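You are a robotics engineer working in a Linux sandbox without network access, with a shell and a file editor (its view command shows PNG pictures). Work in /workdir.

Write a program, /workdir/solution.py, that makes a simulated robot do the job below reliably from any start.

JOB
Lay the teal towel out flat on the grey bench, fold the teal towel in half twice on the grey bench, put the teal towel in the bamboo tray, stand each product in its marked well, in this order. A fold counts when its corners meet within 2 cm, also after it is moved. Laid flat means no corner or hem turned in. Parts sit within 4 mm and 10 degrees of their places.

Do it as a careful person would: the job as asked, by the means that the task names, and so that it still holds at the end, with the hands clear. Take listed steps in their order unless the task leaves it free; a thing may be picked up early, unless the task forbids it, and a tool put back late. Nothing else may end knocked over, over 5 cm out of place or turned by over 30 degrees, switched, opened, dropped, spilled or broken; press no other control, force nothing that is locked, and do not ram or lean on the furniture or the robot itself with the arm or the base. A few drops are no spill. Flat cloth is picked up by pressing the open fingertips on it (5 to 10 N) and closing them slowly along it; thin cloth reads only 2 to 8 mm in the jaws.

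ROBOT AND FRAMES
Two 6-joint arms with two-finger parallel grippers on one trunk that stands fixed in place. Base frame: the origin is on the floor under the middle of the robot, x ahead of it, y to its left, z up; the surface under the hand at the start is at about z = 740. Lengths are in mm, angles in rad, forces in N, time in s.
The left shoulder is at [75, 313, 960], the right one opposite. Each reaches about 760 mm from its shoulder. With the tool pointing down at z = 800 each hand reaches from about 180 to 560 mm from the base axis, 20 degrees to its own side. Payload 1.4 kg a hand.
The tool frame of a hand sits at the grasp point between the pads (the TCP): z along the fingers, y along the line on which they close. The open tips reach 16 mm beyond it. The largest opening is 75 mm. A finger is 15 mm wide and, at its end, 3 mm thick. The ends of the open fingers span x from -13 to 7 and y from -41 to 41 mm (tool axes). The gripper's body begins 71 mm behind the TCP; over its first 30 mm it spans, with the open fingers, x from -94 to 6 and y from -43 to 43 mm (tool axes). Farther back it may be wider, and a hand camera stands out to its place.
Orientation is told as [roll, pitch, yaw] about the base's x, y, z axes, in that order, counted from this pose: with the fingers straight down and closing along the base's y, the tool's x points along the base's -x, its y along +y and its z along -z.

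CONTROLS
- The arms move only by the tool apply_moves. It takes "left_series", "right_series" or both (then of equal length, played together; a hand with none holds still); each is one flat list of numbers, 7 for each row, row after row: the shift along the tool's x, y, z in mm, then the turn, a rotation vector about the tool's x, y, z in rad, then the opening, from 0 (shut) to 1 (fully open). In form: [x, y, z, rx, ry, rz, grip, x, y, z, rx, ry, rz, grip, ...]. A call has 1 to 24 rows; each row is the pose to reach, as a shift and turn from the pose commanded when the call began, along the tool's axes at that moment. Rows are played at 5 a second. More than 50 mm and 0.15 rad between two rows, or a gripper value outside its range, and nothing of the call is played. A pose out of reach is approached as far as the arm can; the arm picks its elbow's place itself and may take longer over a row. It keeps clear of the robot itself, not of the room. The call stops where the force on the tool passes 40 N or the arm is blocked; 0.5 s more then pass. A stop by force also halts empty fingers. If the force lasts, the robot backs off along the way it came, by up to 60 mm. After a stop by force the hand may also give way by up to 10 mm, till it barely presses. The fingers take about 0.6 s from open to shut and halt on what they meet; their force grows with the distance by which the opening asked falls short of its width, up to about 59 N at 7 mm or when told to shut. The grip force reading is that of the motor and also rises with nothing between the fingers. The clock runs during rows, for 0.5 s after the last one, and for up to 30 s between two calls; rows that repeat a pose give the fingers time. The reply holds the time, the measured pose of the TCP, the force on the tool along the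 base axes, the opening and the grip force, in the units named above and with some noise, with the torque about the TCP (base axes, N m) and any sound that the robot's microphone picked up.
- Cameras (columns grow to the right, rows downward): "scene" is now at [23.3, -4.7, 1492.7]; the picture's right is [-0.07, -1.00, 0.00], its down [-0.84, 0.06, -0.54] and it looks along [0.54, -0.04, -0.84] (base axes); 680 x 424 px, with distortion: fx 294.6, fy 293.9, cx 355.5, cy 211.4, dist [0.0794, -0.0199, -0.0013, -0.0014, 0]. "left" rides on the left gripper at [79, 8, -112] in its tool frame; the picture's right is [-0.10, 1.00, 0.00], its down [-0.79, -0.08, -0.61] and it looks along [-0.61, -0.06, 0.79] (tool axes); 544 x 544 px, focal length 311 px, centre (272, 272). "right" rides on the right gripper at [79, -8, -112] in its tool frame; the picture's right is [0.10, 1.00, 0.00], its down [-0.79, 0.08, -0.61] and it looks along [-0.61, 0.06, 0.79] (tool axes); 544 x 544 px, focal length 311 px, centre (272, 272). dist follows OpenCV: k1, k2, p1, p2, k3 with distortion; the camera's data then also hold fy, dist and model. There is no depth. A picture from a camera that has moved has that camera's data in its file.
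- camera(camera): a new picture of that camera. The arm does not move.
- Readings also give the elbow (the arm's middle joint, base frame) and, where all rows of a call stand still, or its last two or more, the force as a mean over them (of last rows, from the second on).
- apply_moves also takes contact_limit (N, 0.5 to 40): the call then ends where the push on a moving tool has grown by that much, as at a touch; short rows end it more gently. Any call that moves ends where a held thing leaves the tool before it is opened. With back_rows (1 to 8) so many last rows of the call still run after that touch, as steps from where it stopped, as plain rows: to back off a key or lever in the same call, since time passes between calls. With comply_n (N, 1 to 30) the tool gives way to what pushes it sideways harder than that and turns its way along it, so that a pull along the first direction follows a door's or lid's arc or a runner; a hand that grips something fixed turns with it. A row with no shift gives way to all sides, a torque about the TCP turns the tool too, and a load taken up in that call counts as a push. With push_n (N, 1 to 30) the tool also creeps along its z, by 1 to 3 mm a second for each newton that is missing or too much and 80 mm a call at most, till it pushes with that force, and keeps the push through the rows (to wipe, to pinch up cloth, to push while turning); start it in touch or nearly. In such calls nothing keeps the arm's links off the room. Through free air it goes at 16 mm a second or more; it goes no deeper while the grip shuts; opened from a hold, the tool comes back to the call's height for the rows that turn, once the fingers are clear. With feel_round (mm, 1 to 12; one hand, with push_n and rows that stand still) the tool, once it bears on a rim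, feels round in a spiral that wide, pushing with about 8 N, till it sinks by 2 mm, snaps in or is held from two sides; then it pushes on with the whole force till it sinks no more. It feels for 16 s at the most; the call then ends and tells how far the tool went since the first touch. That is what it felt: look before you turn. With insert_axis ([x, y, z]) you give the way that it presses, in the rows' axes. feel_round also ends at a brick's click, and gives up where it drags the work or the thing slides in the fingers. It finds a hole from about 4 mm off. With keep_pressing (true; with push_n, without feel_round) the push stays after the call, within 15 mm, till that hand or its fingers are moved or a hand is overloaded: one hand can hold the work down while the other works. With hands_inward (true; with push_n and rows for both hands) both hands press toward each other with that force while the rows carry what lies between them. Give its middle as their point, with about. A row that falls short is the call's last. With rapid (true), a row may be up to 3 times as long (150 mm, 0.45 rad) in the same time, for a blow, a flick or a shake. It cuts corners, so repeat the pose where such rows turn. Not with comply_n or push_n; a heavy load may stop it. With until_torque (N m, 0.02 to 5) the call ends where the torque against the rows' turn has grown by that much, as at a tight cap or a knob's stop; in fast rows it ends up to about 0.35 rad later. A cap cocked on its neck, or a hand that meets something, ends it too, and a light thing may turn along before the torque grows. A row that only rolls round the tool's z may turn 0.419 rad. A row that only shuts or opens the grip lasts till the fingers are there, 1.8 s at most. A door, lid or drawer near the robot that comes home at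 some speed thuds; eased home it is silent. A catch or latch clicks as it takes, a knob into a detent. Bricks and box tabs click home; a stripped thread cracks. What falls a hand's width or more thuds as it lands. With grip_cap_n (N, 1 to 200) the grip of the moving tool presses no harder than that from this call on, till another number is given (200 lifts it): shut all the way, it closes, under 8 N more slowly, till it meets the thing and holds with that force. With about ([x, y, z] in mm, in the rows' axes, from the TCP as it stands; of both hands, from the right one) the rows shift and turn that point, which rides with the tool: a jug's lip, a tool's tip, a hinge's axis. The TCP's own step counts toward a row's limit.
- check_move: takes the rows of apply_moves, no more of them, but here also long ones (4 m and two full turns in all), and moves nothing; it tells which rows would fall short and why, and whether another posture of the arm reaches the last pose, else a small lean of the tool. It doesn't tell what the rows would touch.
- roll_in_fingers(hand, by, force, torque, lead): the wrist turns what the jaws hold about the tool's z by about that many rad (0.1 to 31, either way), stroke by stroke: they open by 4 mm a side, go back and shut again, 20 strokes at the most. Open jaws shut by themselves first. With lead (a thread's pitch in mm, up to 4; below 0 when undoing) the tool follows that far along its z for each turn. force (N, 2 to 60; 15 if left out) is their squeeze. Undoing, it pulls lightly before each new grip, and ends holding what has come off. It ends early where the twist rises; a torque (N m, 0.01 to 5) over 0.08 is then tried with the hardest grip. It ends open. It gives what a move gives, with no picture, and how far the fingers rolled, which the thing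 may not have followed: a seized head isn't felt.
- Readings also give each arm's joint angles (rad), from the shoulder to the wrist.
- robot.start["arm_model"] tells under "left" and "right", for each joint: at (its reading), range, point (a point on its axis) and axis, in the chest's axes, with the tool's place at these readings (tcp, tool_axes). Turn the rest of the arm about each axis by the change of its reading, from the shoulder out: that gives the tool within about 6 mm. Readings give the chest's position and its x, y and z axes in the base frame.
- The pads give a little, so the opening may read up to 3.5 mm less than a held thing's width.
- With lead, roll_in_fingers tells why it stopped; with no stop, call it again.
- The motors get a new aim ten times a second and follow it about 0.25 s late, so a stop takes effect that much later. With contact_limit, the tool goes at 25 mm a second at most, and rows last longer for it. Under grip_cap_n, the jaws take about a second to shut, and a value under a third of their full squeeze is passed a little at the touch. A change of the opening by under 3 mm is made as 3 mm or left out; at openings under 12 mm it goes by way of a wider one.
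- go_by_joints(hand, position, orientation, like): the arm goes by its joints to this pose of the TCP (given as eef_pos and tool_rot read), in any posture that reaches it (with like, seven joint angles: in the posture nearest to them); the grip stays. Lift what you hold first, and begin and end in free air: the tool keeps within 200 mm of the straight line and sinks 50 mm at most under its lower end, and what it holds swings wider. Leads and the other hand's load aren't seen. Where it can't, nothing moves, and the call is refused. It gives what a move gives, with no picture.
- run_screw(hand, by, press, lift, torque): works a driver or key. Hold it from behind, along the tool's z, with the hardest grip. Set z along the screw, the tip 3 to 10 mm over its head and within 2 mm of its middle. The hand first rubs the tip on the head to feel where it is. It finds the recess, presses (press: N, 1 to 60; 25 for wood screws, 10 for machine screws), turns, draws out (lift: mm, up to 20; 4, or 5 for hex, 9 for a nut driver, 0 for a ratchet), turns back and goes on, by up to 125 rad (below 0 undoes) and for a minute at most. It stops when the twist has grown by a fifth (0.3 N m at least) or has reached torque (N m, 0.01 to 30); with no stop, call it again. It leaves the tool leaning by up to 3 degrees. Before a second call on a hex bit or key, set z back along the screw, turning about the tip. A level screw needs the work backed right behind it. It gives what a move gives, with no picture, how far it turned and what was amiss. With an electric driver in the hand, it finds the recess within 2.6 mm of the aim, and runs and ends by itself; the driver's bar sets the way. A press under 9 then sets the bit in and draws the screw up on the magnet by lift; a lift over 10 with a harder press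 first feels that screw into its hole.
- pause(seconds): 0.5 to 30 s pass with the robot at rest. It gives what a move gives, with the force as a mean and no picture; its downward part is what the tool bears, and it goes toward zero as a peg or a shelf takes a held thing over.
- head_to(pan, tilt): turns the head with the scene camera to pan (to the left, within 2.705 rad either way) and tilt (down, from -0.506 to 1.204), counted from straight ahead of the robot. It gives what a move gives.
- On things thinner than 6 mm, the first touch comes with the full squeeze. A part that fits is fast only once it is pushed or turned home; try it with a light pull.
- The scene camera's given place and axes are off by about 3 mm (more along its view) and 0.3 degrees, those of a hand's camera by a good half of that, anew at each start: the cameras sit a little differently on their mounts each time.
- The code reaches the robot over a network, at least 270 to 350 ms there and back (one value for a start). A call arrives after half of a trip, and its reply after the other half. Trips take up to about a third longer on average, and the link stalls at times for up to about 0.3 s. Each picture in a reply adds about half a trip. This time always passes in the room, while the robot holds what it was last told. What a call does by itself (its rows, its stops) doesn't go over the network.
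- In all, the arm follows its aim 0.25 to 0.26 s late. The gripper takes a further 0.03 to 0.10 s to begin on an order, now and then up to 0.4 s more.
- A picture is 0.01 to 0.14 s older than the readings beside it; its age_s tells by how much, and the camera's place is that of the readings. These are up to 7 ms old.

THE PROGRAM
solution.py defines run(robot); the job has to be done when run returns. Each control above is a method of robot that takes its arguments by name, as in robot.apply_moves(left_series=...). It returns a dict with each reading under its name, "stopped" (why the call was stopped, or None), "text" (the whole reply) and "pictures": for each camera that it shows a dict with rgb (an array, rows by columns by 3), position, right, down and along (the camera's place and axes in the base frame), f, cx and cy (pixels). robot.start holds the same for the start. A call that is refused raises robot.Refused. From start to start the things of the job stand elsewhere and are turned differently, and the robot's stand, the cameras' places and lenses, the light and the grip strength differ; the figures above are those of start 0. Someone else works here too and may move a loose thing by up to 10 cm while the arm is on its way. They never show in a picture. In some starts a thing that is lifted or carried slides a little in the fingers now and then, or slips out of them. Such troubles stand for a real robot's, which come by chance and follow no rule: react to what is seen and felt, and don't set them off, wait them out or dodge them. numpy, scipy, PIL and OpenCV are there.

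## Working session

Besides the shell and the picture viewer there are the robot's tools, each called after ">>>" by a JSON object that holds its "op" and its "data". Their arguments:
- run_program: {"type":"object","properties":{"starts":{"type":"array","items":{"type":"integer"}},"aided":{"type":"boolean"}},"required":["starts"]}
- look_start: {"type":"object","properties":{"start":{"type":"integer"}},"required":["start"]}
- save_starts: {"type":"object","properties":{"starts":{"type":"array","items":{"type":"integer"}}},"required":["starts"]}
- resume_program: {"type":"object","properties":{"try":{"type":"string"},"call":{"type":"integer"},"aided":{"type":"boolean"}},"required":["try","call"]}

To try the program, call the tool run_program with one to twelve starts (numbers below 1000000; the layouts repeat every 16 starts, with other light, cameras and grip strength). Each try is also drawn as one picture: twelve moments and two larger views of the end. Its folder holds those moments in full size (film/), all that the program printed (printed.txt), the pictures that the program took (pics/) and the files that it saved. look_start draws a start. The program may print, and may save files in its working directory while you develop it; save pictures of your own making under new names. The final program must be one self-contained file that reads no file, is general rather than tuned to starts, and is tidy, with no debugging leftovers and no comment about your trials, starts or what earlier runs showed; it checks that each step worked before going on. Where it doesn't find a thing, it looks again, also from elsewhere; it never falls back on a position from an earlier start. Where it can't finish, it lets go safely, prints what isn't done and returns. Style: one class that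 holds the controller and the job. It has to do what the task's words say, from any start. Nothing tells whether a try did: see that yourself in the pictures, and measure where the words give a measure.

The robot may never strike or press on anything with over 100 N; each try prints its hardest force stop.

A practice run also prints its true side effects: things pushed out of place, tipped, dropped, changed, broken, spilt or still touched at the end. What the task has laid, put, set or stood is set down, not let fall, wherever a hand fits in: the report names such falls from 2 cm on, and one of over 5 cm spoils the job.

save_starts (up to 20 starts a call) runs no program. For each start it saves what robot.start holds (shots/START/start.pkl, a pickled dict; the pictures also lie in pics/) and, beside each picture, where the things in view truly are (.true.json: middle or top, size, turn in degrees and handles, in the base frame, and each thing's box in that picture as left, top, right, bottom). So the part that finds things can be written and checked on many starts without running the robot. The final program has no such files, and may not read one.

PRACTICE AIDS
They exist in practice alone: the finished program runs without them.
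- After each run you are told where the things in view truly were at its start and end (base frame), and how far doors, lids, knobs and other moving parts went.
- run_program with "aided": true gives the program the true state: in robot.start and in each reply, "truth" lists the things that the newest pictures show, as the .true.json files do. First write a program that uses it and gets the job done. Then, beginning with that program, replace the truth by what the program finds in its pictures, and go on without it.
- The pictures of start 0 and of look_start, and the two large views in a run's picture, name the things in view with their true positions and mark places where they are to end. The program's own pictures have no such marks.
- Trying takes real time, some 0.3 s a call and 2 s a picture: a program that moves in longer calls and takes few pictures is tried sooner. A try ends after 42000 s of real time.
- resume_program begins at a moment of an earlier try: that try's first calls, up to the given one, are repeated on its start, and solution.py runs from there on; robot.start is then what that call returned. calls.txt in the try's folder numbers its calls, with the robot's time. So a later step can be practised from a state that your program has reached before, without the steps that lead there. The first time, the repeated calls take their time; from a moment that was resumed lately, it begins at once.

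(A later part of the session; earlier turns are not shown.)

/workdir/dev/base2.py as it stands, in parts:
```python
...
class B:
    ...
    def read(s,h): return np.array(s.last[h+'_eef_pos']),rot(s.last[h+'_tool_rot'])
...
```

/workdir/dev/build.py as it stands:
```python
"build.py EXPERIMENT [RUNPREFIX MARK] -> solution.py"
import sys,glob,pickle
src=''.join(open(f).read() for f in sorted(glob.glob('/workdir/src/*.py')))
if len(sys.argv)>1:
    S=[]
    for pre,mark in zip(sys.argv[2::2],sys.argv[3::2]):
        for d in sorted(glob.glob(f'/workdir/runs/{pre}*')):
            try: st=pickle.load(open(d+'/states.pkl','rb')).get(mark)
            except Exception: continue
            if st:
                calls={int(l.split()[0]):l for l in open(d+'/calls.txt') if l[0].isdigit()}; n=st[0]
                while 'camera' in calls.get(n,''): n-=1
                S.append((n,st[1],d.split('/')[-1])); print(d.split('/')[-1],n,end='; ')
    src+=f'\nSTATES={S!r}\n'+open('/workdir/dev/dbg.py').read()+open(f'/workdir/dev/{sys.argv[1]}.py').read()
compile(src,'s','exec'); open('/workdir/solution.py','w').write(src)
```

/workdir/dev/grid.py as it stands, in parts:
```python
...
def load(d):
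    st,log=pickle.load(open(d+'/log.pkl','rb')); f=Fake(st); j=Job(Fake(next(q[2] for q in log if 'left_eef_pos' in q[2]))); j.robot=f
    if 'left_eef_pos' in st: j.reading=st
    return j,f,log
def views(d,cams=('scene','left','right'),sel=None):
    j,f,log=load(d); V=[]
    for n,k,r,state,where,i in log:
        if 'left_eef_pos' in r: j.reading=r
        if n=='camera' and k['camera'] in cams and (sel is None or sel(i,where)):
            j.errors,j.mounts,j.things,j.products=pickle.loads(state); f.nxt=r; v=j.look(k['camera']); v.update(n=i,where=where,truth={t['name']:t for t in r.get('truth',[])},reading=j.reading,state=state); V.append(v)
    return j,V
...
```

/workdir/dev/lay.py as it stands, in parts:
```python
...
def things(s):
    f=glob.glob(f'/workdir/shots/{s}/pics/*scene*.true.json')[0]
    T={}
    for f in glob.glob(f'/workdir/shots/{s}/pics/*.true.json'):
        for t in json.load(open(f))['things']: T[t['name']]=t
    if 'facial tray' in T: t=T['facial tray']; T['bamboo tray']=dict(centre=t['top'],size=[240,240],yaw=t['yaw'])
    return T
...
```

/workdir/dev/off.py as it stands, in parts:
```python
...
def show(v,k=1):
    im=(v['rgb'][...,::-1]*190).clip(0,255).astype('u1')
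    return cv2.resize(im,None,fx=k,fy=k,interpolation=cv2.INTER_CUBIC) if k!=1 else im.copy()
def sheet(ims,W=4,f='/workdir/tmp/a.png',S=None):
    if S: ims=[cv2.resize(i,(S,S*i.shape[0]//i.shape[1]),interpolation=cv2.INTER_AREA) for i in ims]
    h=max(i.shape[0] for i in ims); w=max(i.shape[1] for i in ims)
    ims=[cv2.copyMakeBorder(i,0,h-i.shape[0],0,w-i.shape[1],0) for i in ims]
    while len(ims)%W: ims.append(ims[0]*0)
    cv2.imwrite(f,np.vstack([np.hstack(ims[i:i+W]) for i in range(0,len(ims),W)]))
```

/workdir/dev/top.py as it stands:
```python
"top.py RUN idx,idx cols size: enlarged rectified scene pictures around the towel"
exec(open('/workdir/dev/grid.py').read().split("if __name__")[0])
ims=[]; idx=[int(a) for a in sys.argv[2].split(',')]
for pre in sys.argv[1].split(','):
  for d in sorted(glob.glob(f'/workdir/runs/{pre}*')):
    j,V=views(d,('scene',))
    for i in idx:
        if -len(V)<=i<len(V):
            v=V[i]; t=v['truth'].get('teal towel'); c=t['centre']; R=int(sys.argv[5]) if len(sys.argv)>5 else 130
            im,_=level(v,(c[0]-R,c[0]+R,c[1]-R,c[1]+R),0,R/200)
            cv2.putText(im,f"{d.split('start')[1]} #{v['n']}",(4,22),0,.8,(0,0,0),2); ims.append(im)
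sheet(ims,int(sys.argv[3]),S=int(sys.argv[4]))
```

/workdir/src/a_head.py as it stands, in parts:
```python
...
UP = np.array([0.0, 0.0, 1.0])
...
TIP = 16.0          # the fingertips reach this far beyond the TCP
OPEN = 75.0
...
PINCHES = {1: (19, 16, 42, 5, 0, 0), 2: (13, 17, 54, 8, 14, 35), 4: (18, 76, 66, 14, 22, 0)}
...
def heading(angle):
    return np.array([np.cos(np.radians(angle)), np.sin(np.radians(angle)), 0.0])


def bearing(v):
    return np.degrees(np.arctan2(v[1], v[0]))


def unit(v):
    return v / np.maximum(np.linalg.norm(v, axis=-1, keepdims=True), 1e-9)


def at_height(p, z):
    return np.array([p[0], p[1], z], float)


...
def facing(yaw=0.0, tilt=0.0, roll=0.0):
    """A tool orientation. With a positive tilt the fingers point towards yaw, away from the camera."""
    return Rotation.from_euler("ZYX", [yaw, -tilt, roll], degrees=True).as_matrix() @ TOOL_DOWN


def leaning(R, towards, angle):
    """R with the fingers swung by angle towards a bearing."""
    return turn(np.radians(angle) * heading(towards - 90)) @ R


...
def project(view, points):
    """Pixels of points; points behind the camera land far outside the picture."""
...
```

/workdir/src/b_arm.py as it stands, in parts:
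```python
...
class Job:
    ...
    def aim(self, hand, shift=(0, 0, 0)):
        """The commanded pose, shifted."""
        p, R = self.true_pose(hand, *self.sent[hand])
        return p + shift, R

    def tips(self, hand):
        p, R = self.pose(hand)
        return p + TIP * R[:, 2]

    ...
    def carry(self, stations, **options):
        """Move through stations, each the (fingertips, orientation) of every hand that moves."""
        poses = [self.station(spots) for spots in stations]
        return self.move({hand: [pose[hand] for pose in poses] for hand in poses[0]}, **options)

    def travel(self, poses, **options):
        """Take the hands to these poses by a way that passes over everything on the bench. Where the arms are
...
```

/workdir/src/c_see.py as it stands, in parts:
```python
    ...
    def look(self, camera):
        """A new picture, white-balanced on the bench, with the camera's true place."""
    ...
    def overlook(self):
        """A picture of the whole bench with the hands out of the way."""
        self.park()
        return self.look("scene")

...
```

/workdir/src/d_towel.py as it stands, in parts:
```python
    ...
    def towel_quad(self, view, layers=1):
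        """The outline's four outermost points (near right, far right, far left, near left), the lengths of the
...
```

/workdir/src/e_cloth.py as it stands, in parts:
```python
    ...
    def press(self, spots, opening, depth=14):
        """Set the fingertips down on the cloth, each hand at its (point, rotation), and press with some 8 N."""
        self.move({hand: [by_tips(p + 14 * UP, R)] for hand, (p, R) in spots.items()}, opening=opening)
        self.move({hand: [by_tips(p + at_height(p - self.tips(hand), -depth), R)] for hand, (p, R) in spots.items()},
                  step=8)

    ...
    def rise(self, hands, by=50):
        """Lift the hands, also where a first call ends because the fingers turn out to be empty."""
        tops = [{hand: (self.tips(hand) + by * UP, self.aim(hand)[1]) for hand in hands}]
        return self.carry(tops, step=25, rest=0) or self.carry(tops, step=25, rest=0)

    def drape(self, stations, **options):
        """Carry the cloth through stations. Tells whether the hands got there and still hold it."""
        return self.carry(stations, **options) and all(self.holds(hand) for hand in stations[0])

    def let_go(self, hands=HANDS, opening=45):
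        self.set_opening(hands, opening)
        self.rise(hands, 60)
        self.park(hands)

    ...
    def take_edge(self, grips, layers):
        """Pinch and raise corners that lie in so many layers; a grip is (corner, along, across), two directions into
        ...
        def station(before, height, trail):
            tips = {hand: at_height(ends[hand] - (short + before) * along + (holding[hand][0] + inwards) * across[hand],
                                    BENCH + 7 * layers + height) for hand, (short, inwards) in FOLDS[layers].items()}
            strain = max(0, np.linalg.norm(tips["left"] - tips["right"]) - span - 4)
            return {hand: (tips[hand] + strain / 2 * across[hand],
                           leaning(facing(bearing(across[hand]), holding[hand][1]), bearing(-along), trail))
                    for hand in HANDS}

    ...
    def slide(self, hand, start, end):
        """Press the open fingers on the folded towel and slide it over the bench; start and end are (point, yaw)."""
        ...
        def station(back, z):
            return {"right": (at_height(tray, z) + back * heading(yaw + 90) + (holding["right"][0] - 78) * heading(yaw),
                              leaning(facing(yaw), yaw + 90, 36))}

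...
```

View /workdir/tmp/a.png

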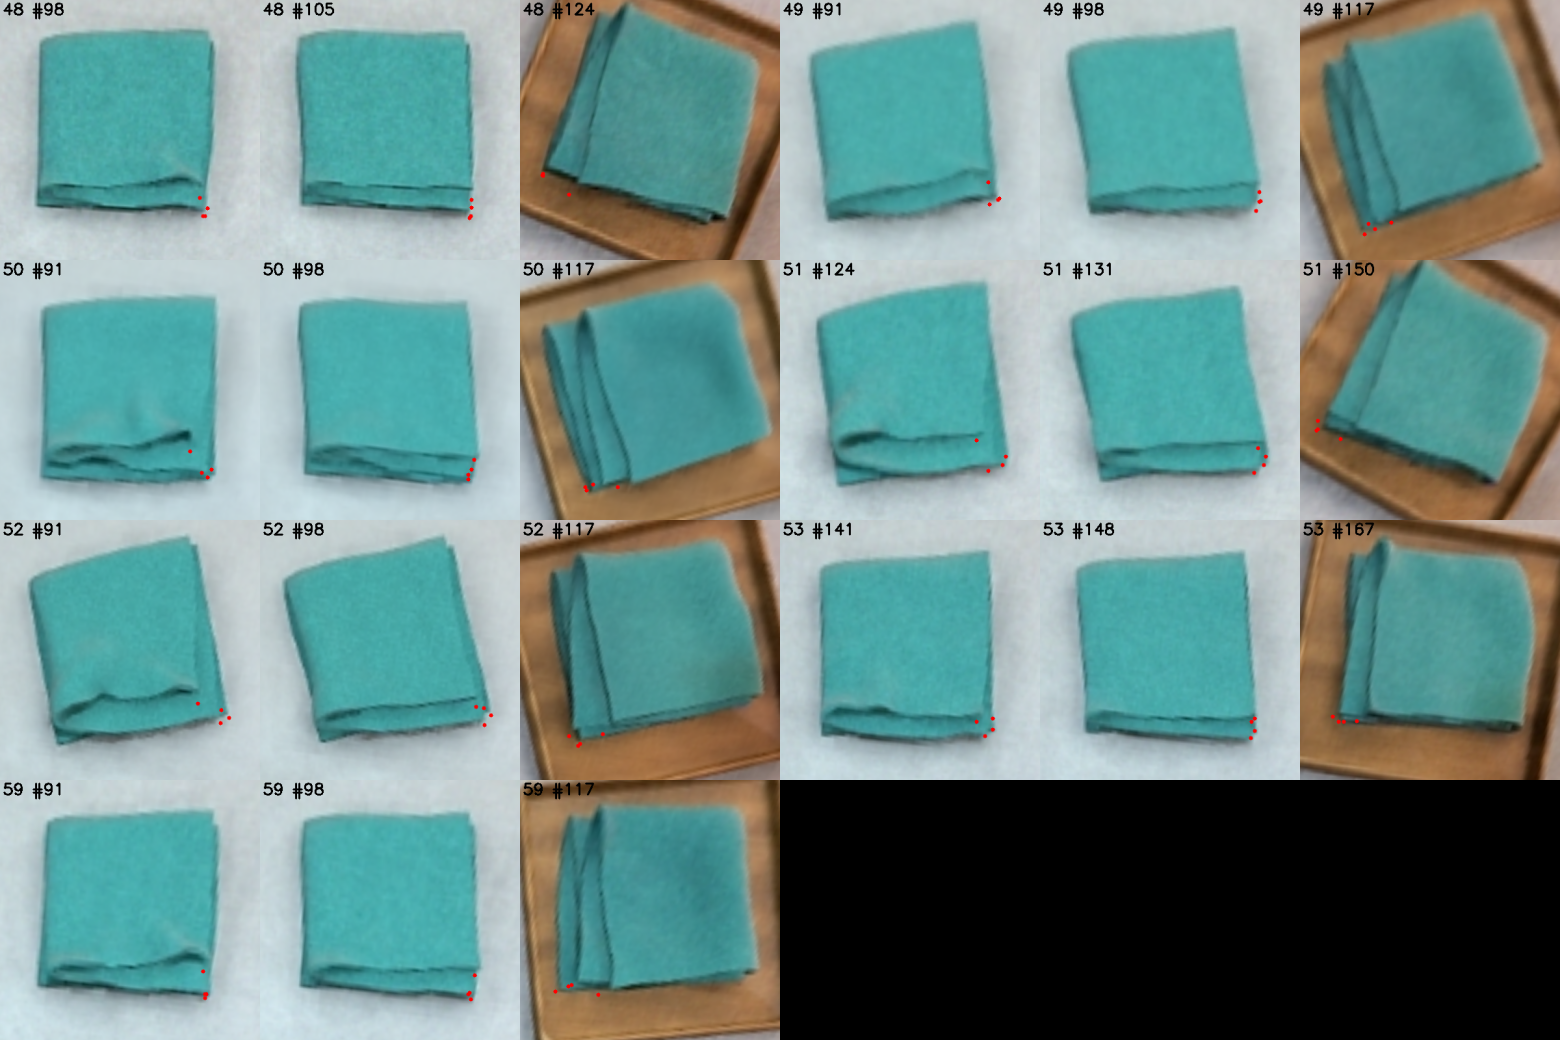

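```bash
cd /workdir; python3 - <<'E'
import pickle,glob,numpy as np
for d in sorted(glob.glob('runs/046*'))[:2]:
    st,log=pickle.load(open(d+'/log.pkl','rb'))
    for n,k,r,state,where,i in log[-13:]:
        t={t['name']:t for t in r.get('truth',[])}.get('teal towel')
        print(i,n,where,list(r.get('pictures',{})),t and np.array(t['own_corners']).astype(int).tolist(), r.get('right_finger_gap'), r.get('right_contact_force'))
E
tail -22 runs/046_start49/out.txt | cut -c1-170
```

```text
112 camera ['look', 'overlook', 'tw'] ['scene'] [[272, 17, 760], [272, 34, 753], [271, 31, 747], [270, 23, 743]] None None
113 apply_moves ['carry', 'travel', 'take_edge'] [] [[272, 17, 760], [272, 34, 753], [271, 31, 747], [270, 23, 743]] 74.8 [0.4, -0.2, 1.3]
114 camera ['look', 'take_edge', 'put_in_tray'] ['right'] [[272, 17, 760], [272, 34, 753], [271, 31, 747], [270, 23, 743]] None None
115 apply_moves ['press', 'pinch', 'take_edge'] [] [[272, 17, 760], [272, 34, 753], [271, 31, 747], [270, 23, 743]] 65.7 [0.1, 0.7, 0.8]
116 apply_moves ['press', 'pinch', 'take_edge'] [] [[272, 17, 760], [272, 34, 753], [271, 31, 748], [270, 23, 743]] 65.7 [-2.9, -1.9, 8.0]
117 apply_moves ['pinch', 'take_edge', 'put_in_tray'] [] [[271, 11, 761], [270, 30, 753], [268, 27, 747], [268, 19, 743]] 15.1 [4.8, -1.4, 2.4]
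118 apply_moves ['carry', 'rise', 'take_edge'] [] [[267, 8, 760], [270, 32, 753], [268, 29, 747], [267, 21, 743]] 14.9 [-1.4, 0.0, -5.3]
119 apply_moves ['carry', 'drape', 'put_in_tray'] [] [[378, -243, 765], [395, -216, 753], [395, -217, 747], [391, -223, 743]] 14.3 [-4.5, 2.0, 0.6]
120 apply_moves ['carry', 'drape', 'put_in_tray'] [] [[337, -345, 765], [354, -320, 759], [355, -319, 754], [356, -320, 748]] 14.3 [-1.1, 1.6, 1.6]
121 apply_moves ['set_opening', 'let_go', 'put_in_tray'] [] [[337, -344, 764], [354, -320, 759], [355, -319, 754], [356, -320, 748]] 55.2 [-1.1, 1.4, -0.2]
122 apply_moves ['carry', 'rise', 'let_go'] [] [[337, -344, 764], [354, -320, 759], [355, -319, 754], [356, -320, 748]] 55.2 [-1.9, 3.5, -1.8]
123 apply_moves ['carry', 'travel', 'park'] [] [[337, -344, 764], [354, -320, 759], [355, -319, 754], [356, -320, 748]] 55.2 [1.3, -0.5, 0.2]
124 camera ['look', 'overlook', 'tw'] ['scene'] [[337, -344, 764], [354, -320, 759], [355, -319, 754], [356, -320, 748]] None None
105 camera ['look', 'overlook', 'tw'] ['scene'] [[279, 36, 761], [281, 52, 752], [278, 44, 748], [278, 42, 743]] None None
106 apply_moves ['carry', 'travel', 'take_edge'] [] [[279, 36, 761], [281, 52, 752], [278, 44, 748], [278, 42, 743]] 74.8 [1.1, -0.7, 0.3]
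107 camera ['look', 'take_edge', 'put_in_tray'] ['right'] [[279, 36, 761], [281, 52, 752], [278, 44, 748], [278, 42, 743]] None None
108 apply_moves ['press', 'pinch', 'take_edge'] [] [[279, 36, 761], [281, 52, 752], [278, 44, 748], [278, 42, 743]] 65.6 [-0.3, 0.1, 0.5]
109 apply_moves ['press', 'pinch', 'take_edge'] [] [[279, 36, 761], [281, 52, 752], [278, 44, 748], [278, 42, 743]] 65.6 [0.2, -0.4, 5.7]
110 apply_moves ['pinch', 'take_edge', 'put_in_tray'] [] [[281, 39, 761], [282, 57, 752], [279, 48, 748], [278, 47, 743]] 13.6 [-0.3, -1.7, 3.9]
111 apply_moves ['carry', 'rise', 'take_edge'] [] [[280, 38, 761], [282, 56, 752], [278, 49, 748], [278, 47, 743]] 13.2 [-0.5, -0.6, -2.5]
112 apply_moves ['carry', 'drape', 'put_in_tray'] [] [[286, -240, 764], [285, -220, 751], [281, -226, 749], [278, -219, 743]] 13.2 [0.8, 1.1, -0.8]
113 apply_moves ['carry', 'drape', 'put_in_tray'] [] [[321, -334, 765], [320, -312, 757], [315, -318, 754], [310, -308, 748]] 13.2 [-1.2, 0.5, 1.0]
114 apply_moves ['set_opening', 'let_go', 'put_in_tray'] [] [[321, -333, 765], [320, -312, 757], [315, -318, 754], [310, -308, 748]] 54.8 [-3.2, 2.3, 0.4]
115 apply_moves ['carry', 'rise', 'let_go'] [] [[321, -333, 765], [320, -312, 757], [315, -318, 754], [310, -308, 748]] 54.8 [-2.2, 2.6, -0.1]
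116 apply_moves ['carry', 'travel', 'park'] [] [[321, -333, 765], [320, -312, 757], [315, -318, 754], [310, -308, 748]] 54.8 [1.7, -1.2, 1.3]
117 camera ['look', 'overlook', 'tw'] ['scene'] [[321, -333, 765], [320, -312, 757], [315, -318, 754], [310, -308, 748]] None None
99 236.1 carry/travel/slide r tips [352.3 -29.  807. ] err [-1.3  1.5  4. ] [ 0.3 -0.1 -0.2] F [-0.8, 0.0, 0.4] gap 74.8
100 237.3 press/slide r tips [352.1 -29.5 775. ] err [-1.4  1.1  3. ] [ 0.1  0.2 -0.2] F [-0.2, 0.2, 0.5] gap 74.8
101 239.0 press/slide r tips [354.1 -29.6 758.3] err [-0.9  2.   9.3] [ 0.2  0.1 -0.1] F [-1.6, -1.2, 3.9] gap 74.8
102 243.2 carry/slide r tips [363.3 -22.3 756.5] err [-1.5  1.6  7.5] [0.3 0.6 0.9] F [1.9, 2.1, 3.9] gap 74.8
103 244.6 carry/rise/slide r tips [362.4 -23.7 813.7] err [-0.8 -1.4 -2.9] [0.2 0.6 0.1] F [-1.9, -0.6, -2.1] gap 74.8
104 248.7 carry/travel/park r tips [ 257.5 -471.4  944.7] err [-2.5 -1.2  0.7] [-0.4 -0.2 -0. ] F [-1.9, 1.4, -0.9] gap 74.8
105 cam scene look/overlook/tw [[279, 36, 761], [281, 52, 752], [278, 44, 748], [278, 42, 743]] 765.0 0.27
==== MARK rot 105 248.7 914
106 253.3 carry/travel/take_edge r tips [371.  -80.5 820.7] err [ 1.7 -0.   2.7] [-0.3 -0.3  0. ] F [1.1, -0.7, 0.3] gap 74.8
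107 cam right look/take_edge/put_in_tray [[279, 36, 761], [281, 52, 752], [278, 44, 748], [278, 42, 743]] 765.0 0.27
108 255.4 press/pinch/take_edge r tips [369.6 -84.4 773.2] err [2.6 0.4 1.2] [-0.1 -0.4 -0.2] F [-0.3, 0.1, 0.5] gap 65.6
109 257.4 press/pinch/take_edge r tips [367.4 -84.5 749.4] err [3.1 0.7 9.4] [-0.  -0.5 -0.1] F [0.2, -0.4, 5.7] gap 65.6
110 261.0 pinch/take_edge/put_in_tray r tips [364.5 -54.3 749.8] err [ 2.6  0.8 10.2] [ 0.9  0.2 -0.8] F [-0.3, -1.7, 3.9] gap 13.6
SWEEP {'right': 22}
111 262.3 carry/rise/take_edge r tips [360.8 -55.3 775. ] err [-3.5 -1.1 -2.8] [ 0.2  1.2 -0.7] F [-0.5, -0.6, -2.5] gap 13.2
112 267.9 carry/drape/put_in_tray r tips [ 382.2 -304.1  812.8] err [-2.9  1.4  1.1] [-0.1  0.7 -1.1] F [0.8, 1.1, -0.8] gap 13.2
113 271.4 carry/drape/put_in_tray r tips [ 423.8 -410.2  768. ] err [0.5 3.8 2.9] [ 0.3  0.  -0.4] F [-1.2, 0.5, 1.0] gap 13.2
114 273.1 set_opening/let_go/put_in_tray r tips [ 424.1 -412.1  767.2] err [0.8 2.  2.2] [-0.1  0.  -0.3] F [-3.2, 2.3, 0.4] gap 54.8
115 274.6 carry/rise/let_go r tips [ 423.9 -412.8  828.8] err [-0.1 -0.7  1.6] [0.  0.5 0.1] F [-2.2, 2.6, -0.1] gap 54.8
116 277.9 carry/travel/park r tips [ 261.9 -469.8  943.6] err [ 1.8  0.1 -0.4] [ 0.3 -0.4  0.1] F [1.7, -1.2, 1.3] gap 54.8
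117 cam scene look/overlook/tw [[321, -333, 765], [320, -312, 757], [315, -318, 754], [310, -308, 748]] 782.0 0.27
==== MARK tray 117 277.9 1059
```

```bash
cd /workdir && cat > dev/x12.py <<'E'
def offs(s,tag,yaw):
    c=np.array(s.truth['teal towel']['own_corners'])[ORDER]; d=(c[1:]-c[0])[:,:2]@np.array([heading(yaw)[:2],heading(yaw+90)[:2]]).T
    print(tag,str(d.round().astype(int).tolist()).replace(' ',''),int(np.linalg.norm(c[:,None,:2]-c[:,:2],axis=-1).max()),end=' | ')
def main(j,s):
    global ORDER
    q,_,_=j.towel_quad(j.overlook(),3); ORDER=np.argsort(np.array(s.truth['teal towel']['own_corners'])[:,2]); offs(s,'start',0)
    along, across = unit(q[3] - q[0]), unit(q[1] - q[0])
    h=j.take_edge({"right": (q[0], along, across)}, 4); offs(s,'rise',0)
    tray = j.things["tray"]; yaw = (tray[2] + 45) % 90 - 45; p0=j.tips('right')
    for w in WAY:
        if w[0]=='h': st=[(at_height(p0+w[1]*along,w[2]),leaning(facing(bearing(across)),bearing(along),w[3]))]
        else: st=[(at_height(tray, z) + back * heading(yaw + 90) + (h["right"][0] - 78) * heading(yaw), leaning(facing(yaw), yaw + 90, lean)) for back,z,lean in w]
        j.drape([{'right':x} for x in st],step=12); offs(s,'',0 if w[0]=='h' else yaw); j.look('scene')
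    j.let_go(['right'],55); j.overlook(); offs(s,'end',yaw)
WAY=[('h',0,790,-5),[(110,815,-5)],[(-25,805,-5)],[(-50,765,36)]]
E
python3 dev/build.py x12 046 rot
```

```text
046_start48 111; 046_start49 104; 046_start50 104; 046_start51 137; 046_start52 104; 046_start53 154; 046_start59 104; 
```

>>> {"op": "resume_program", "data": {"try": "046_start52", "call": 104, "aided": true}}

```text
start 52: the program ran to its end; ended at 299 s after 19 calls; force stops 0; side effects: none; picture: runs/047_start52/film.png
truly, at the start (base frame, mm): teal towel middle [404.0, 1.0, 758.0], its own corners [[280.0, -23.0, 743.0], [403.0, -98.0, 743.0], [526.0, -28.0, 743.0], [370.0, 110.0, 743.0]], 35% lying open; grey bench top [600.0, -55.0, 740.0], turned -90.0 degrees; facial caddy middle [647.0, 181.0, 750.0], turned 169.0 degrees; small cleanser bottle middle [468.0, 219.0, 792.0], turned -97.0 degrees; small toner bottle middle [460.0, 152.0, 788.0], turned -97.0 degrees; small serum bottle middle [477.0, 287.0, 781.0], turned -97.0 degrees; small mask jar middle [392.0, 160.0, 769.0], turned -97.0 degrees; small cream jar middle [409.0, 295.0, 768.0], turned -97.0 degrees; small eye gel vial middle [401.0, 228.0, 776.0], turned -97.0 degrees; goods board middle [435.0, 224.0, 744.0], turned -97.0 degrees; bamboo tray middle [365.0, -434.0, 751.0], turned -77.0 degrees
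truly, at the end (base frame, mm): teal towel middle [371.0, -441.0, 757.0], its own corners [[292.0, -398.0, 767.0], [285.0, -375.0, 757.0], [277.0, -383.0, 754.0], [281.0, -384.0, 748.0]], 27% lying open; grey bench top [600.0, -55.0, 740.0], turned -90.0 degrees; facial tray top [365.0, -434.0, 745.0], turned -77.0 degrees; facial caddy middle [647.0, 181.0, 750.0], turned 169.0 degrees; small cleanser bottle middle [468.0, 219.0, 792.0], turned -97.0 degrees; small toner bottle middle [460.0, 152.0, 788.0], turned -97.0 degrees; small serum bottle middle [477.0, 287.0, 781.0], turned -97.0 degrees; small mask jar middle [392.0, 160.0, 769.0], turned -97.0 degrees; small cream jar middle [409.0, 295.0, 768.0], turned -97.0 degrees; small eye gel vial middle [401.0, 228.0, 776.0], turned -97.0 degrees; bamboo tray middle [365.0, -434.0, 751.0], turned -77.0 degrees; goods board middle [435.0, 224.0, 744.0], turned -97.0 degrees
start [[-6,8],[0,16],[7,-1]] 18 | rise [[-6,8],[0,16],[6,-6]] 22 |  [[-6,8],[0,16],[7,-6]] 23 |  [[-5,8],[2,17],[4,-5]] 22 |  [[-4,2],[5,11],[6,-11]] 21 |  [[-4,2],[6,9],[9,-14]] 23 | end [[-4,2],[6,8],[8,-16]] 24 |
```

```bash
cd /workdir; sed -i "s/^WAY=.*/WAY=[('h',25,840,10),('h',45,915,0),[(85,915,0)],[(75,880,0),(30,835,10)],[(-20,795,20)],[(-50,765,36)]]/" dev/x12.py; python3 dev/build.py x12 046 rot
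```

```text
046_start48 111; 046_start49 104; 046_start50 104; 046_start51 137; 046_start52 104; 046_start53 154; 046_start59 104; 
```

>>> {"op": "resume_program", "data": {"try": "046_start52", "call": 104, "aided": true}}

```text
start 52: the program ran to its end; ended at 306 s after 24 calls; force stops 0; side effects: none; picture: runs/048_start52/film.png
truly, at the start (base frame, mm): teal towel middle [404.0, 1.0, 758.0], its own corners [[280.0, -23.0, 743.0], [403.0, -98.0, 743.0], [526.0, -28.0, 743.0], [370.0, 110.0, 743.0]], 35% lying open; grey bench top [600.0, -55.0, 740.0], turned -90.0 degrees; facial caddy middle [647.0, 181.0, 750.0], turned 169.0 degrees; small cleanser bottle middle [468.0, 219.0, 792.0], turned -97.0 degrees; small toner bottle middle [460.0, 152.0, 788.0], turned -97.0 degrees; small serum bottle middle [477.0, 287.0, 781.0], turned -97.0 degrees; small mask jar middle [392.0, 160.0, 769.0], turned -97.0 degrees; small cream jar middle [409.0, 295.0, 768.0], turned -97.0 degrees; small eye gel vial middle [401.0, 228.0, 776.0], turned -97.0 degrees; goods board middle [435.0, 224.0, 744.0], turned -97.0 degrees; bamboo tray middle [365.0, -434.0, 751.0], turned -77.0 degrees
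truly, at the end (base frame, mm): teal towel middle [374.0, -439.0, 759.0], its own corners [[294.0, -402.0, 777.0], [300.0, -368.0, 751.0], [286.0, -386.0, 763.0], [297.0, -410.0, 747.0]], 27% lying open; grey bench top [600.0, -55.0, 740.0], turned -90.0 degrees; facial tray top [365.0, -434.0, 745.0], turned -77.0 degrees; facial caddy middle [647.0, 181.0, 750.0], turned 169.0 degrees; small cleanser bottle middle [468.0, 219.0, 792.0], turned -97.0 degrees; small toner bottle middle [460.0, 152.0, 788.0], turned -97.0 degrees; small serum bottle middle [477.0, 287.0, 781.0], turned -97.0 degrees; small mask jar middle [392.0, 160.0, 769.0], turned -97.0 degrees; small cream jar middle [409.0, 295.0, 768.0], turned -97.0 degrees; small eye gel vial middle [401.0, 228.0, 776.0], turned -97.0 degrees; bamboo tray middle [365.0, -434.0, 751.0], turned -77.0 degrees; goods board middle [435.0, 224.0, 744.0], turned -97.0 degrees
start [[-6,8],[0,16],[7,-1]] 18 | rise [[-6,7],[0,16],[6,-7]] 23 |  [[-6,7],[0,16],[6,-5]] 21 |  [[-9,40],[7,49],[-10,56]] 56 |  [[-10,46],[7,58],[-9,66]] 66 |  [[-5,32],[16,47],[-3,38]] 49 |  [[-5,29],[16,47],[-1,32]] 49 |  [[-5,26],[13,41],[-1,8]] 43 | end [[-5,26],[12,40],[-1,8]] 42 |
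```

```bash
cd /workdir && sed -i "s/^WAY=.*/WAY=[('h',10,835,0),[(110,845,0)],[(20,860,0)],[(-15,850,0)],[(-40,805,0),(-50,765,5)]]/" dev/x12.py; python3 dev/build.py x12 046 rot >/dev/null
```

```text
(no output)
```

>>> {"op": "resume_program", "data": {"try": "046_start52", "call": 104, "aided": true}}

```text
start 52: the program ran to its end; ended at 300 s after 21 calls; force stops 0; side effects: none; picture: runs/049_start52/film.png
truly, at the start (base frame, mm): teal towel middle [404.0, 1.0, 758.0], its own corners [[280.0, -23.0, 743.0], [403.0, -98.0, 743.0], [526.0, -28.0, 743.0], [370.0, 110.0, 743.0]], 35% lying open; grey bench top [600.0, -55.0, 740.0], turned -90.0 degrees; facial caddy middle [647.0, 181.0, 750.0], turned 169.0 degrees; small cleanser bottle middle [468.0, 219.0, 792.0], turned -97.0 degrees; small toner bottle middle [460.0, 152.0, 788.0], turned -97.0 degrees; small serum bottle middle [477.0, 287.0, 781.0], turned -97.0 degrees; small mask jar middle [392.0, 160.0, 769.0], turned -97.0 degrees; small cream jar middle [409.0, 295.0, 768.0], turned -97.0 degrees; small eye gel vial middle [401.0, 228.0, 776.0], turned -97.0 degrees; goods board middle [435.0, 224.0, 744.0], turned -97.0 degrees; bamboo tray middle [365.0, -434.0, 751.0], turned -77.0 degrees
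truly, at the end (base frame, mm): teal towel middle [375.0, -461.0, 758.0], its own corners [[292.0, -425.0, 766.0], [288.0, -399.0, 756.0], [282.0, -410.0, 754.0], [284.0, -413.0, 748.0]], 26% lying open; grey bench top [600.0, -55.0, 740.0], turned -90.0 degrees; facial tray top [365.0, -434.0, 745.0], turned -77.0 degrees; facial caddy middle [647.0, 181.0, 750.0], turned 169.0 degrees; small cleanser bottle middle [468.0, 219.0, 792.0], turned -97.0 degrees; small toner bottle middle [460.0, 152.0, 788.0], turned -97.0 degrees; small serum bottle middle [477.0, 287.0, 781.0], turned -97.0 degrees; small mask jar middle [392.0, 160.0, 769.0], turned -97.0 degrees; small cream jar middle [409.0, 295.0, 768.0], turned -97.0 degrees; small eye gel vial middle [401.0, 228.0, 776.0], turned -97.0 degrees; bamboo tray middle [365.0, -434.0, 751.0], turned -77.0 degrees; goods board middle [435.0, 224.0, 744.0], turned -97.0 degrees
start [[-6,8],[0,16],[7,-1]] 18 | rise [[-6,8],[0,16],[7,-6]] 23 |  [[-7,7],[-2,17],[6,-3]] 21 |  [[-5,8],[1,17],[4,-3]] 20 |  [[-2,6],[7,16],[5,-6]] 22 |  [[-2,6],[7,16],[5,-9]] 25 |  [[-1,3],[7,13],[5,-17]] 29 | end [[-1,3],[7,13],[5,-13]] 26 |
```

```bash
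cd /workdir && python3 - <<'E'
exec(open('dev/grid.py').read().split("if __name__")[0])
ims=[]
for d in ('047','049'):
    j,V=views(glob.glob(f'runs/{d}*')[0],('scene',))
    for v in V[-5:]:
        c=project(v,np.array(v['truth']['teal towel']['centre'])).astype(int); im=show(v); ims.append(cv2.resize(im[c[1]-65:c[1]+55,c[0]-60:c[0]+60],None,fx=2.5,fy=2.5,interpolation=cv2.INTER_CUBIC))
sheet(ims,5)
E
```

```text
(no output)
```

View /workdir/tmp/a.png

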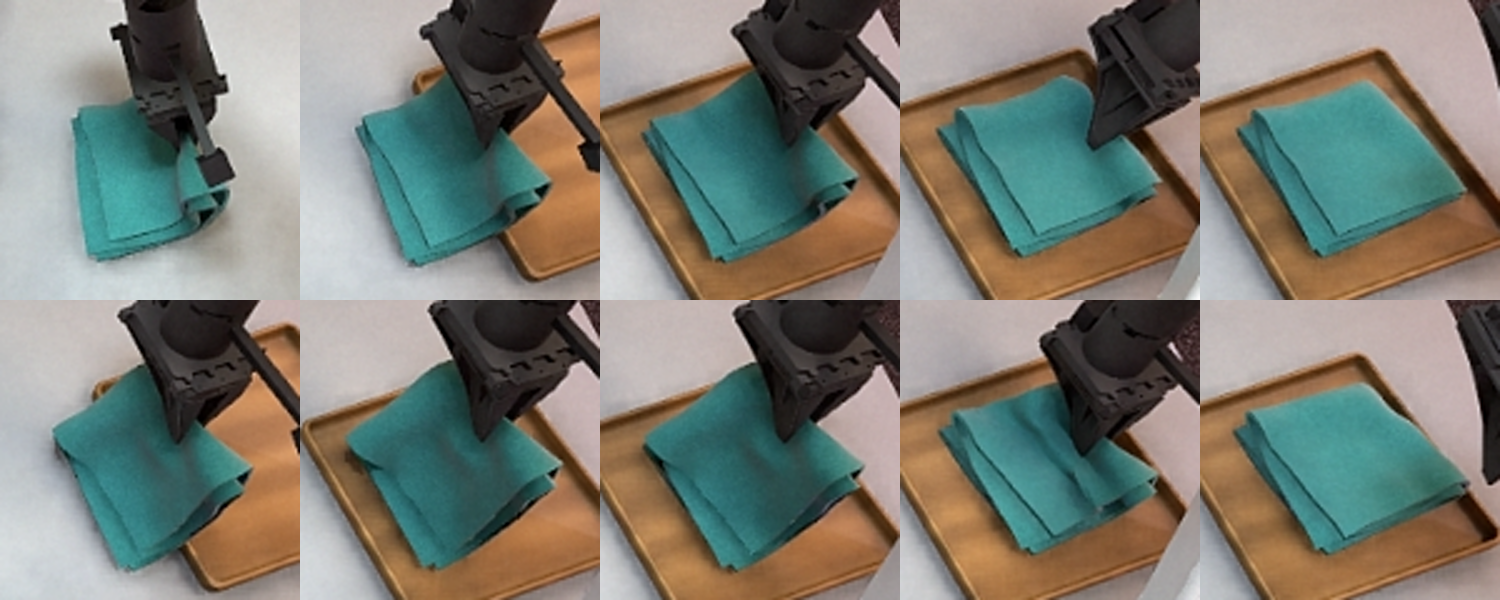

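```bash
cd /workdir && python3 - <<'E'
p='dev/x12.py'; s=open(p).read()
s=s.replace("offs(s,'start',0)\n","""offs(s,'start',0)
    if ROT:
        c=at_height(q.mean(0),758); a=bearing(q[1]+q[2]-q[0]-q[3]); j.slide('right',(c,a+35-ROT/2),(np.array([365,j.lane+15,758.]),35+ROT/2)); q,_,_=j.towel_quad(j.overlook(),3); offs(s,'rot',0)
    PINCHES[4]=PIN
""").replace("; j.look('scene')","")
s=s[:s.index('WAY=')]+"WAY=[('h',0,790,0),[(110,815,0)],[(-25,805,0)],[(-45,765,20)]]\nROT=-90\nPIN=(18,76,66,14,22,0)\n"
open(p,'w').write(s)
E
python3 dev/build.py x12 046 rot >/dev/null
```

```text
(no output)
```

>>> {"op": "resume_program", "data": {"try": "046_start52", "call": 104, "aided": true}}

```text
start 52: the program ran to its end; ended at 313 s after 22 calls; force stops 0; side effects: none; picture: runs/050_start52/film.png
truly, at the start (base frame, mm): teal towel middle [404.0, 1.0, 758.0], its own corners [[280.0, -23.0, 743.0], [403.0, -98.0, 743.0], [526.0, -28.0, 743.0], [370.0, 110.0, 743.0]], 35% lying open; grey bench top [600.0, -55.0, 740.0], turned -90.0 degrees; facial caddy middle [647.0, 181.0, 750.0], turned 169.0 degrees; small cleanser bottle middle [468.0, 219.0, 792.0], turned -97.0 degrees; small toner bottle middle [460.0, 152.0, 788.0], turned -97.0 degrees; small serum bottle middle [477.0, 287.0, 781.0], turned -97.0 degrees; small mask jar middle [392.0, 160.0, 769.0], turned -97.0 degrees; small cream jar middle [409.0, 295.0, 768.0], turned -97.0 degrees; small eye gel vial middle [401.0, 228.0, 776.0], turned -97.0 degrees; goods board middle [435.0, 224.0, 744.0], turned -97.0 degrees; bamboo tray middle [365.0, -434.0, 751.0], turned -77.0 degrees
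truly, at the end (base frame, mm): teal towel middle [373.0, -435.0, 757.0], its own corners [[431.0, -364.0, 767.0], [450.0, -354.0, 754.0], [441.0, -349.0, 754.0], [429.0, -348.0, 749.0]], 28% lying open; grey bench top [600.0, -55.0, 740.0], turned -90.0 degrees; facial tray top [365.0, -434.0, 745.0], turned -77.0 degrees; facial caddy middle [647.0, 181.0, 750.0], turned 169.0 degrees; small cleanser bottle middle [468.0, 219.0, 792.0], turned -97.0 degrees; small toner bottle middle [460.0, 152.0, 788.0], turned -97.0 degrees; small serum bottle middle [477.0, 287.0, 781.0], turned -97.0 degrees; small mask jar middle [392.0, 160.0, 769.0], turned -97.0 degrees; small cream jar middle [409.0, 295.0, 768.0], turned -97.0 degrees; small eye gel vial middle [401.0, 228.0, 776.0], turned -97.0 degrees; bamboo tray middle [365.0, -434.0, 751.0], turned -77.0 degrees; goods board middle [435.0, 224.0, 744.0], turned -97.0 degrees
start [[-6,8],[0,16],[7,-1]] 18 | rot [[7,6],[16,-1],[-1,-9]] 18 | rise [[10,4],[17,-5],[-4,-9]] 21 |  [[9,4],[17,-3],[-4,-7]] 21 |  [[10,2],[16,-6],[-5,-4]] 21 |  [[11,-2],[18,-9],[-2,-9]] 20 |  [[12,-3],[20,-11],[-1,-15]] 22 | end [[11,-4],[19,-11],[-2,-16]] 21 |
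```

```bash
cd /workdir && sed -i "s/^ROT=.*/ROT=90/; s/^PIN=.*/PIN=(18,25,66,14,22,0)/" dev/x12.py; python3 dev/build.py x12 046 rot >/dev/null
```

```text
(no output)
```

>>> {"op": "resume_program", "data": {"try": "046_start52", "call": 104, "aided": true}}

```text
start 52: the program ran to its end; ended at 312 s after 22 calls; force stops 0; side effects: none; picture: runs/051_start52/film.png
truly, at the start (base frame, mm): teal towel middle [404.0, 1.0, 758.0], its own corners [[280.0, -23.0, 743.0], [403.0, -98.0, 743.0], [526.0, -28.0, 743.0], [370.0, 110.0, 743.0]], 35% lying open; grey bench top [600.0, -55.0, 740.0], turned -90.0 degrees; facial caddy middle [647.0, 181.0, 750.0], turned 169.0 degrees; small cleanser bottle middle [468.0, 219.0, 792.0], turned -97.0 degrees; small toner bottle middle [460.0, 152.0, 788.0], turned -97.0 degrees; small serum bottle middle [477.0, 287.0, 781.0], turned -97.0 degrees; small mask jar middle [392.0, 160.0, 769.0], turned -97.0 degrees; small cream jar middle [409.0, 295.0, 768.0], turned -97.0 degrees; small eye gel vial middle [401.0, 228.0, 776.0], turned -97.0 degrees; goods board middle [435.0, 224.0, 744.0], turned -97.0 degrees; bamboo tray middle [365.0, -434.0, 751.0], turned -77.0 degrees
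truly, at the end (base frame, mm): teal towel middle [360.0, -435.0, 760.0], its own corners [[341.0, -526.0, 767.0], [323.0, -538.0, 756.0], [330.0, -538.0, 749.0], [324.0, -525.0, 748.0]], 25% lying open; grey bench top [600.0, -55.0, 740.0], turned -90.0 degrees; facial tray top [365.0, -434.0, 745.0], turned -77.0 degrees; facial caddy middle [647.0, 181.0, 750.0], turned 169.0 degrees; small cleanser bottle middle [468.0, 219.0, 792.0], turned -97.0 degrees; small toner bottle middle [460.0, 152.0, 788.0], turned -97.0 degrees; small serum bottle middle [477.0, 287.0, 781.0], turned -97.0 degrees; small mask jar middle [392.0, 160.0, 769.0], turned -97.0 degrees; small cream jar middle [409.0, 295.0, 768.0], turned -97.0 degrees; small eye gel vial middle [401.0, 228.0, 776.0], turned -97.0 degrees; bamboo tray middle [365.0, -434.0, 751.0], turned -77.0 degrees; goods board middle [435.0, 224.0, 744.0], turned -97.0 degrees
start [[-6,8],[0,16],[7,-1]] 18 | rot [[-8,-5],[-15,2],[5,6]] 20 | rise [[-6,-2],[-17,-18],[-3,-12]] 24 |  [[-5,-1],[-16,1],[-1,7]] 16 |  [[-5,-1],[-16,2],[-1,7]] 16 |  [[-5,-1],[-16,2],[-2,7]] 16 |  [[-5,-2],[-16,-10],[-2,-4]] 18 | end [[3,-14],[-4,-12],[16,-5]] 21 |
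```

```bash
cd /workdir && sed -i "s/^PIN=.*/PIN=(18,76,66,14,22,0)/" dev/x12.py; python3 dev/build.py x12 046 rot >/dev/null
```

```text
(no output)
```

>>> {"op": "resume_program", "data": {"try": "046_start52", "call": 104, "aided": true}}

```text
start 52: the program ran to its end; ended at 312 s after 22 calls; force stops 0; side effects: none; picture: runs/052_start52/film.png
truly, at the start (base frame, mm): teal towel middle [404.0, 1.0, 758.0], its own corners [[280.0, -23.0, 743.0], [403.0, -98.0, 743.0], [526.0, -28.0, 743.0], [370.0, 110.0, 743.0]], 35% lying open; grey bench top [600.0, -55.0, 740.0], turned -90.0 degrees; facial caddy middle [647.0, 181.0, 750.0], turned 169.0 degrees; small cleanser bottle middle [468.0, 219.0, 792.0], turned -97.0 degrees; small toner bottle middle [460.0, 152.0, 788.0], turned -97.0 degrees; small serum bottle middle [477.0, 287.0, 781.0], turned -97.0 degrees; small mask jar middle [392.0, 160.0, 769.0], turned -97.0 degrees; small cream jar middle [409.0, 295.0, 768.0], turned -97.0 degrees; small eye gel vial middle [401.0, 228.0, 776.0], turned -97.0 degrees; goods board middle [435.0, 224.0, 744.0], turned -97.0 degrees; bamboo tray middle [365.0, -434.0, 751.0], turned -77.0 degrees
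truly, at the end (base frame, mm): teal towel middle [380.0, -448.0, 757.0], its own corners [[338.0, -530.0, 766.0], [315.0, -539.0, 757.0], [321.0, -540.0, 752.0], [327.0, -532.0, 748.0]], 26% lying open; grey bench top [600.0, -55.0, 740.0], turned -90.0 degrees; facial tray top [365.0, -434.0, 745.0], turned -77.0 degrees; facial caddy middle [647.0, 181.0, 750.0], turned 169.0 degrees; small cleanser bottle middle [468.0, 219.0, 792.0], turned -97.0 degrees; small toner bottle middle [460.0, 152.0, 788.0], turned -97.0 degrees; small serum bottle middle [477.0, 287.0, 781.0], turned -97.0 degrees; small mask jar middle [392.0, 160.0, 769.0], turned -97.0 degrees; small cream jar middle [409.0, 295.0, 768.0], turned -97.0 degrees; small eye gel vial middle [401.0, 228.0, 776.0], turned -97.0 degrees; bamboo tray middle [365.0, -434.0, 751.0], turned -77.0 degrees; goods board middle [435.0, 224.0, 744.0], turned -97.0 degrees
start [[-6,8],[0,16],[7,-1]] 18 | rot [[-8,-5],[-15,2],[5,6]] 20 | rise [[-9,-11],[-20,-11],[-5,15]] 30 |  [[-14,1],[-19,3],[2,55]] 56 |  [[-15,3],[-20,6],[5,57]] 57 |  [[-15,3],[-21,6],[4,57]] 56 |  [[-12,-3],[-20,-8],[2,37]] 50 | end [[-8,-6],[-13,-4],[11,-1]] 24 |
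```

```bash
cd /workdir && python3 - <<'E'
p='dev/x12.py'; s=open(p).read()
s=s.replace("offs(s,'end',yaw)\n","""offs(s,'end',yaw)
    if SQ:
        q,_,_=j.towel_quad(j.look('scene'),3); u,v=heading(yaw+90),heading(yaw+180); T=at_height(tray,0)
        c=np.array(s.truth['teal towel']['own_corners']); du=114-((c-T)@u).max(); dv=114-((c-T)@v).max(); print(round(du),round(dv))
        p=at_height(q.mean(0),764)-SQ[0]*u; R=facing(yaw+90)
        j.travel(j.station({'right':(p+45*UP,R)}),opening=OPEN); j.press({'right':(p,R)},OPEN,9); z=j.aim('right')[0][2]-TIP
        for a,b in SQ[1]:
            j.carry([{'right':(at_height(p+(du+a)*u+(dv+b)*v,z),R)}],step=6); offs(s,'push',yaw)
        j.rise(['right'],60); offs(s,'up',yaw); j.robot.pause(seconds=3); j.overlook(); offs(s,'end',yaw)
""")
s=s[:s.index('WAY=')]+"WAY=[('h',0,790,0),[(110,815,0),(-25,805,0),(-45,765,20)]]\nROT=0\nPIN=(18,76,66,14,22,0)\nSQ=(30,[(0,-10),(12,-10),(24,-10)])\n"
open(p,'w').write(s)
E
python3 dev/build.py x12 046 rot >/dev/null
```

```text
(no output)
```

>>> {"op": "resume_program", "data": {"try": "046_start52", "call": 104, "aided": true}}

```text
start 52: the program ran to its end; ended at 319 s after 25 calls; force stops 0; side effects: none; picture: runs/053_start52/film.png
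truly, at the start (base frame, mm): teal towel middle [404.0, 1.0, 758.0], its own corners [[280.0, -23.0, 743.0], [403.0, -98.0, 743.0], [526.0, -28.0, 743.0], [370.0, 110.0, 743.0]], 35% lying open; grey bench top [600.0, -55.0, 740.0], turned -90.0 degrees; facial caddy middle [647.0, 181.0, 750.0], turned 169.0 degrees; small cleanser bottle middle [468.0, 219.0, 792.0], turned -97.0 degrees; small toner bottle middle [460.0, 152.0, 788.0], turned -97.0 degrees; small serum bottle middle [477.0, 287.0, 781.0], turned -97.0 degrees; small mask jar middle [392.0, 160.0, 769.0], turned -97.0 degrees; small cream jar middle [409.0, 295.0, 768.0], turned -97.0 degrees; small eye gel vial middle [401.0, 228.0, 776.0], turned -97.0 degrees; goods board middle [435.0, 224.0, 744.0], turned -97.0 degrees; bamboo tray middle [365.0, -434.0, 751.0], turned -77.0 degrees
truly, at the end (base frame, mm): teal towel middle [369.0, -435.0, 758.0], its own corners [[288.0, -394.0, 766.0], [281.0, -371.0, 756.0], [275.0, -380.0, 754.0], [278.0, -380.0, 748.0]], 26% lying open; grey bench top [600.0, -55.0, 740.0], turned -90.0 degrees; facial tray top [365.0, -434.0, 745.0], turned -77.0 degrees; facial caddy middle [647.0, 181.0, 750.0], turned 169.0 degrees; small cleanser bottle middle [468.0, 219.0, 792.0], turned -97.0 degrees; small toner bottle middle [460.0, 152.0, 788.0], turned -97.0 degrees; small serum bottle middle [477.0, 287.0, 781.0], turned -97.0 degrees; small mask jar middle [392.0, 160.0, 769.0], turned -97.0 degrees; small cream jar middle [409.0, 295.0, 768.0], turned -97.0 degrees; small eye gel vial middle [401.0, 228.0, 776.0], turned -97.0 degrees; bamboo tray middle [365.0, -434.0, 751.0], turned -77.0 degrees; goods board middle [435.0, 224.0, 744.0],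 turned -97.0 degrees
start [[-6,8],[0,16],[7,-1]] 18 | rise [[-6,7],[0,16],[7,-7]] 24 |  [[-7,7],[-1,16],[6,-7]] 24 |  [[-3,1],[5,8],[7,-16]] 24 | end [[-3,1],[5,8],[7,-16]] 24 | 34 35
push [[-3,1],[5,8],[7,-16]] 24 | push [[-3,1],[5,8],[7,-16]] 24 | push [[-3,1],[5,8],[7,-16]] 24 | up [[-3,1],[5,8],[7,-16]] 24 | end [[-3,1],[5,8],[7,-16]] 24 |
```

```bash
cd /workdir && python3 dev/top.py 053 -2,-1 2 400 130; tail -8 runs/053*/out.txt | cut -c1-200
```

```text
122 302.4 press/_run_code r tips [ 382.3 -458.9  786.7] err [ 0.5  4.1 31.7] [-0.3 -0.1 -5.1] F [4.4, -2.8, -1.3] gap 75.0
     >> ['right hand out of reach, approached as far as the arm can: row 1 (row 1: joint 6 at its end (1 is at the shoulder); short by 4.0 mm and 0.017 rad)']
123 304.9 carry/_run_code r tips [ 349.8 -434.2  786. ] err [-0.4 -0.3 -0.8] [0.1 0.5 0.2] F [5.9, -2.9, -1.9] gap 75.0
124 306.6 carry/_run_code r tips [ 345.9 -422.9  785.2] err [-1.6 -0.7 -1.6] [0.1 0.8 0.1] F [-1.1, -1.3, -0.4] gap 75.0
125 308.3 carry/_run_code r tips [ 343.5 -411.6  785.1] err [-1.3 -1.1 -1.6] [0.1 0.8 0.2] F [0.4, -0.8, -0.7] gap 75.0
126 309.7 carry/rise r tips [ 343.  -411.7  842.6] err [-0.4 -0.1 -2.5] [0.1 0.4 0.1] F [-0.2, -1.3, -1.8] gap 75.0
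128 318.2 carry/travel/park r tips [ 260.6 -469.6  942.6] err [ 0.7  0.4 -1.4] [0.1 0.6 0.5] F [-1.8, 2.5, -2.1] gap 75.0
129 cam scene look/overlook/_run_code [[288, -394, 766], [281, -371, 756], [275, -380, 754], [278, -380, 748]] 783.0 0.26
```

View /workdir/tmp/a.png

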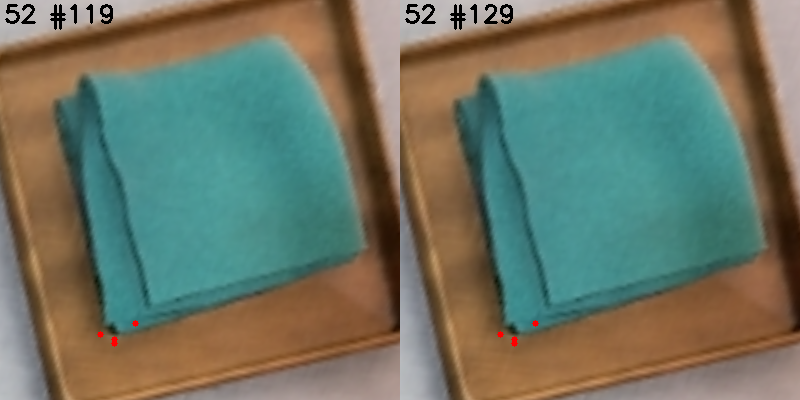

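```bash
cd /workdir && sed -i "s/R=facing(yaw+90)/R=facing(yaw-90)/" dev/x12.py; python3 dev/build.py x12 046 rot >/dev/null
```

```text
(no output)
```

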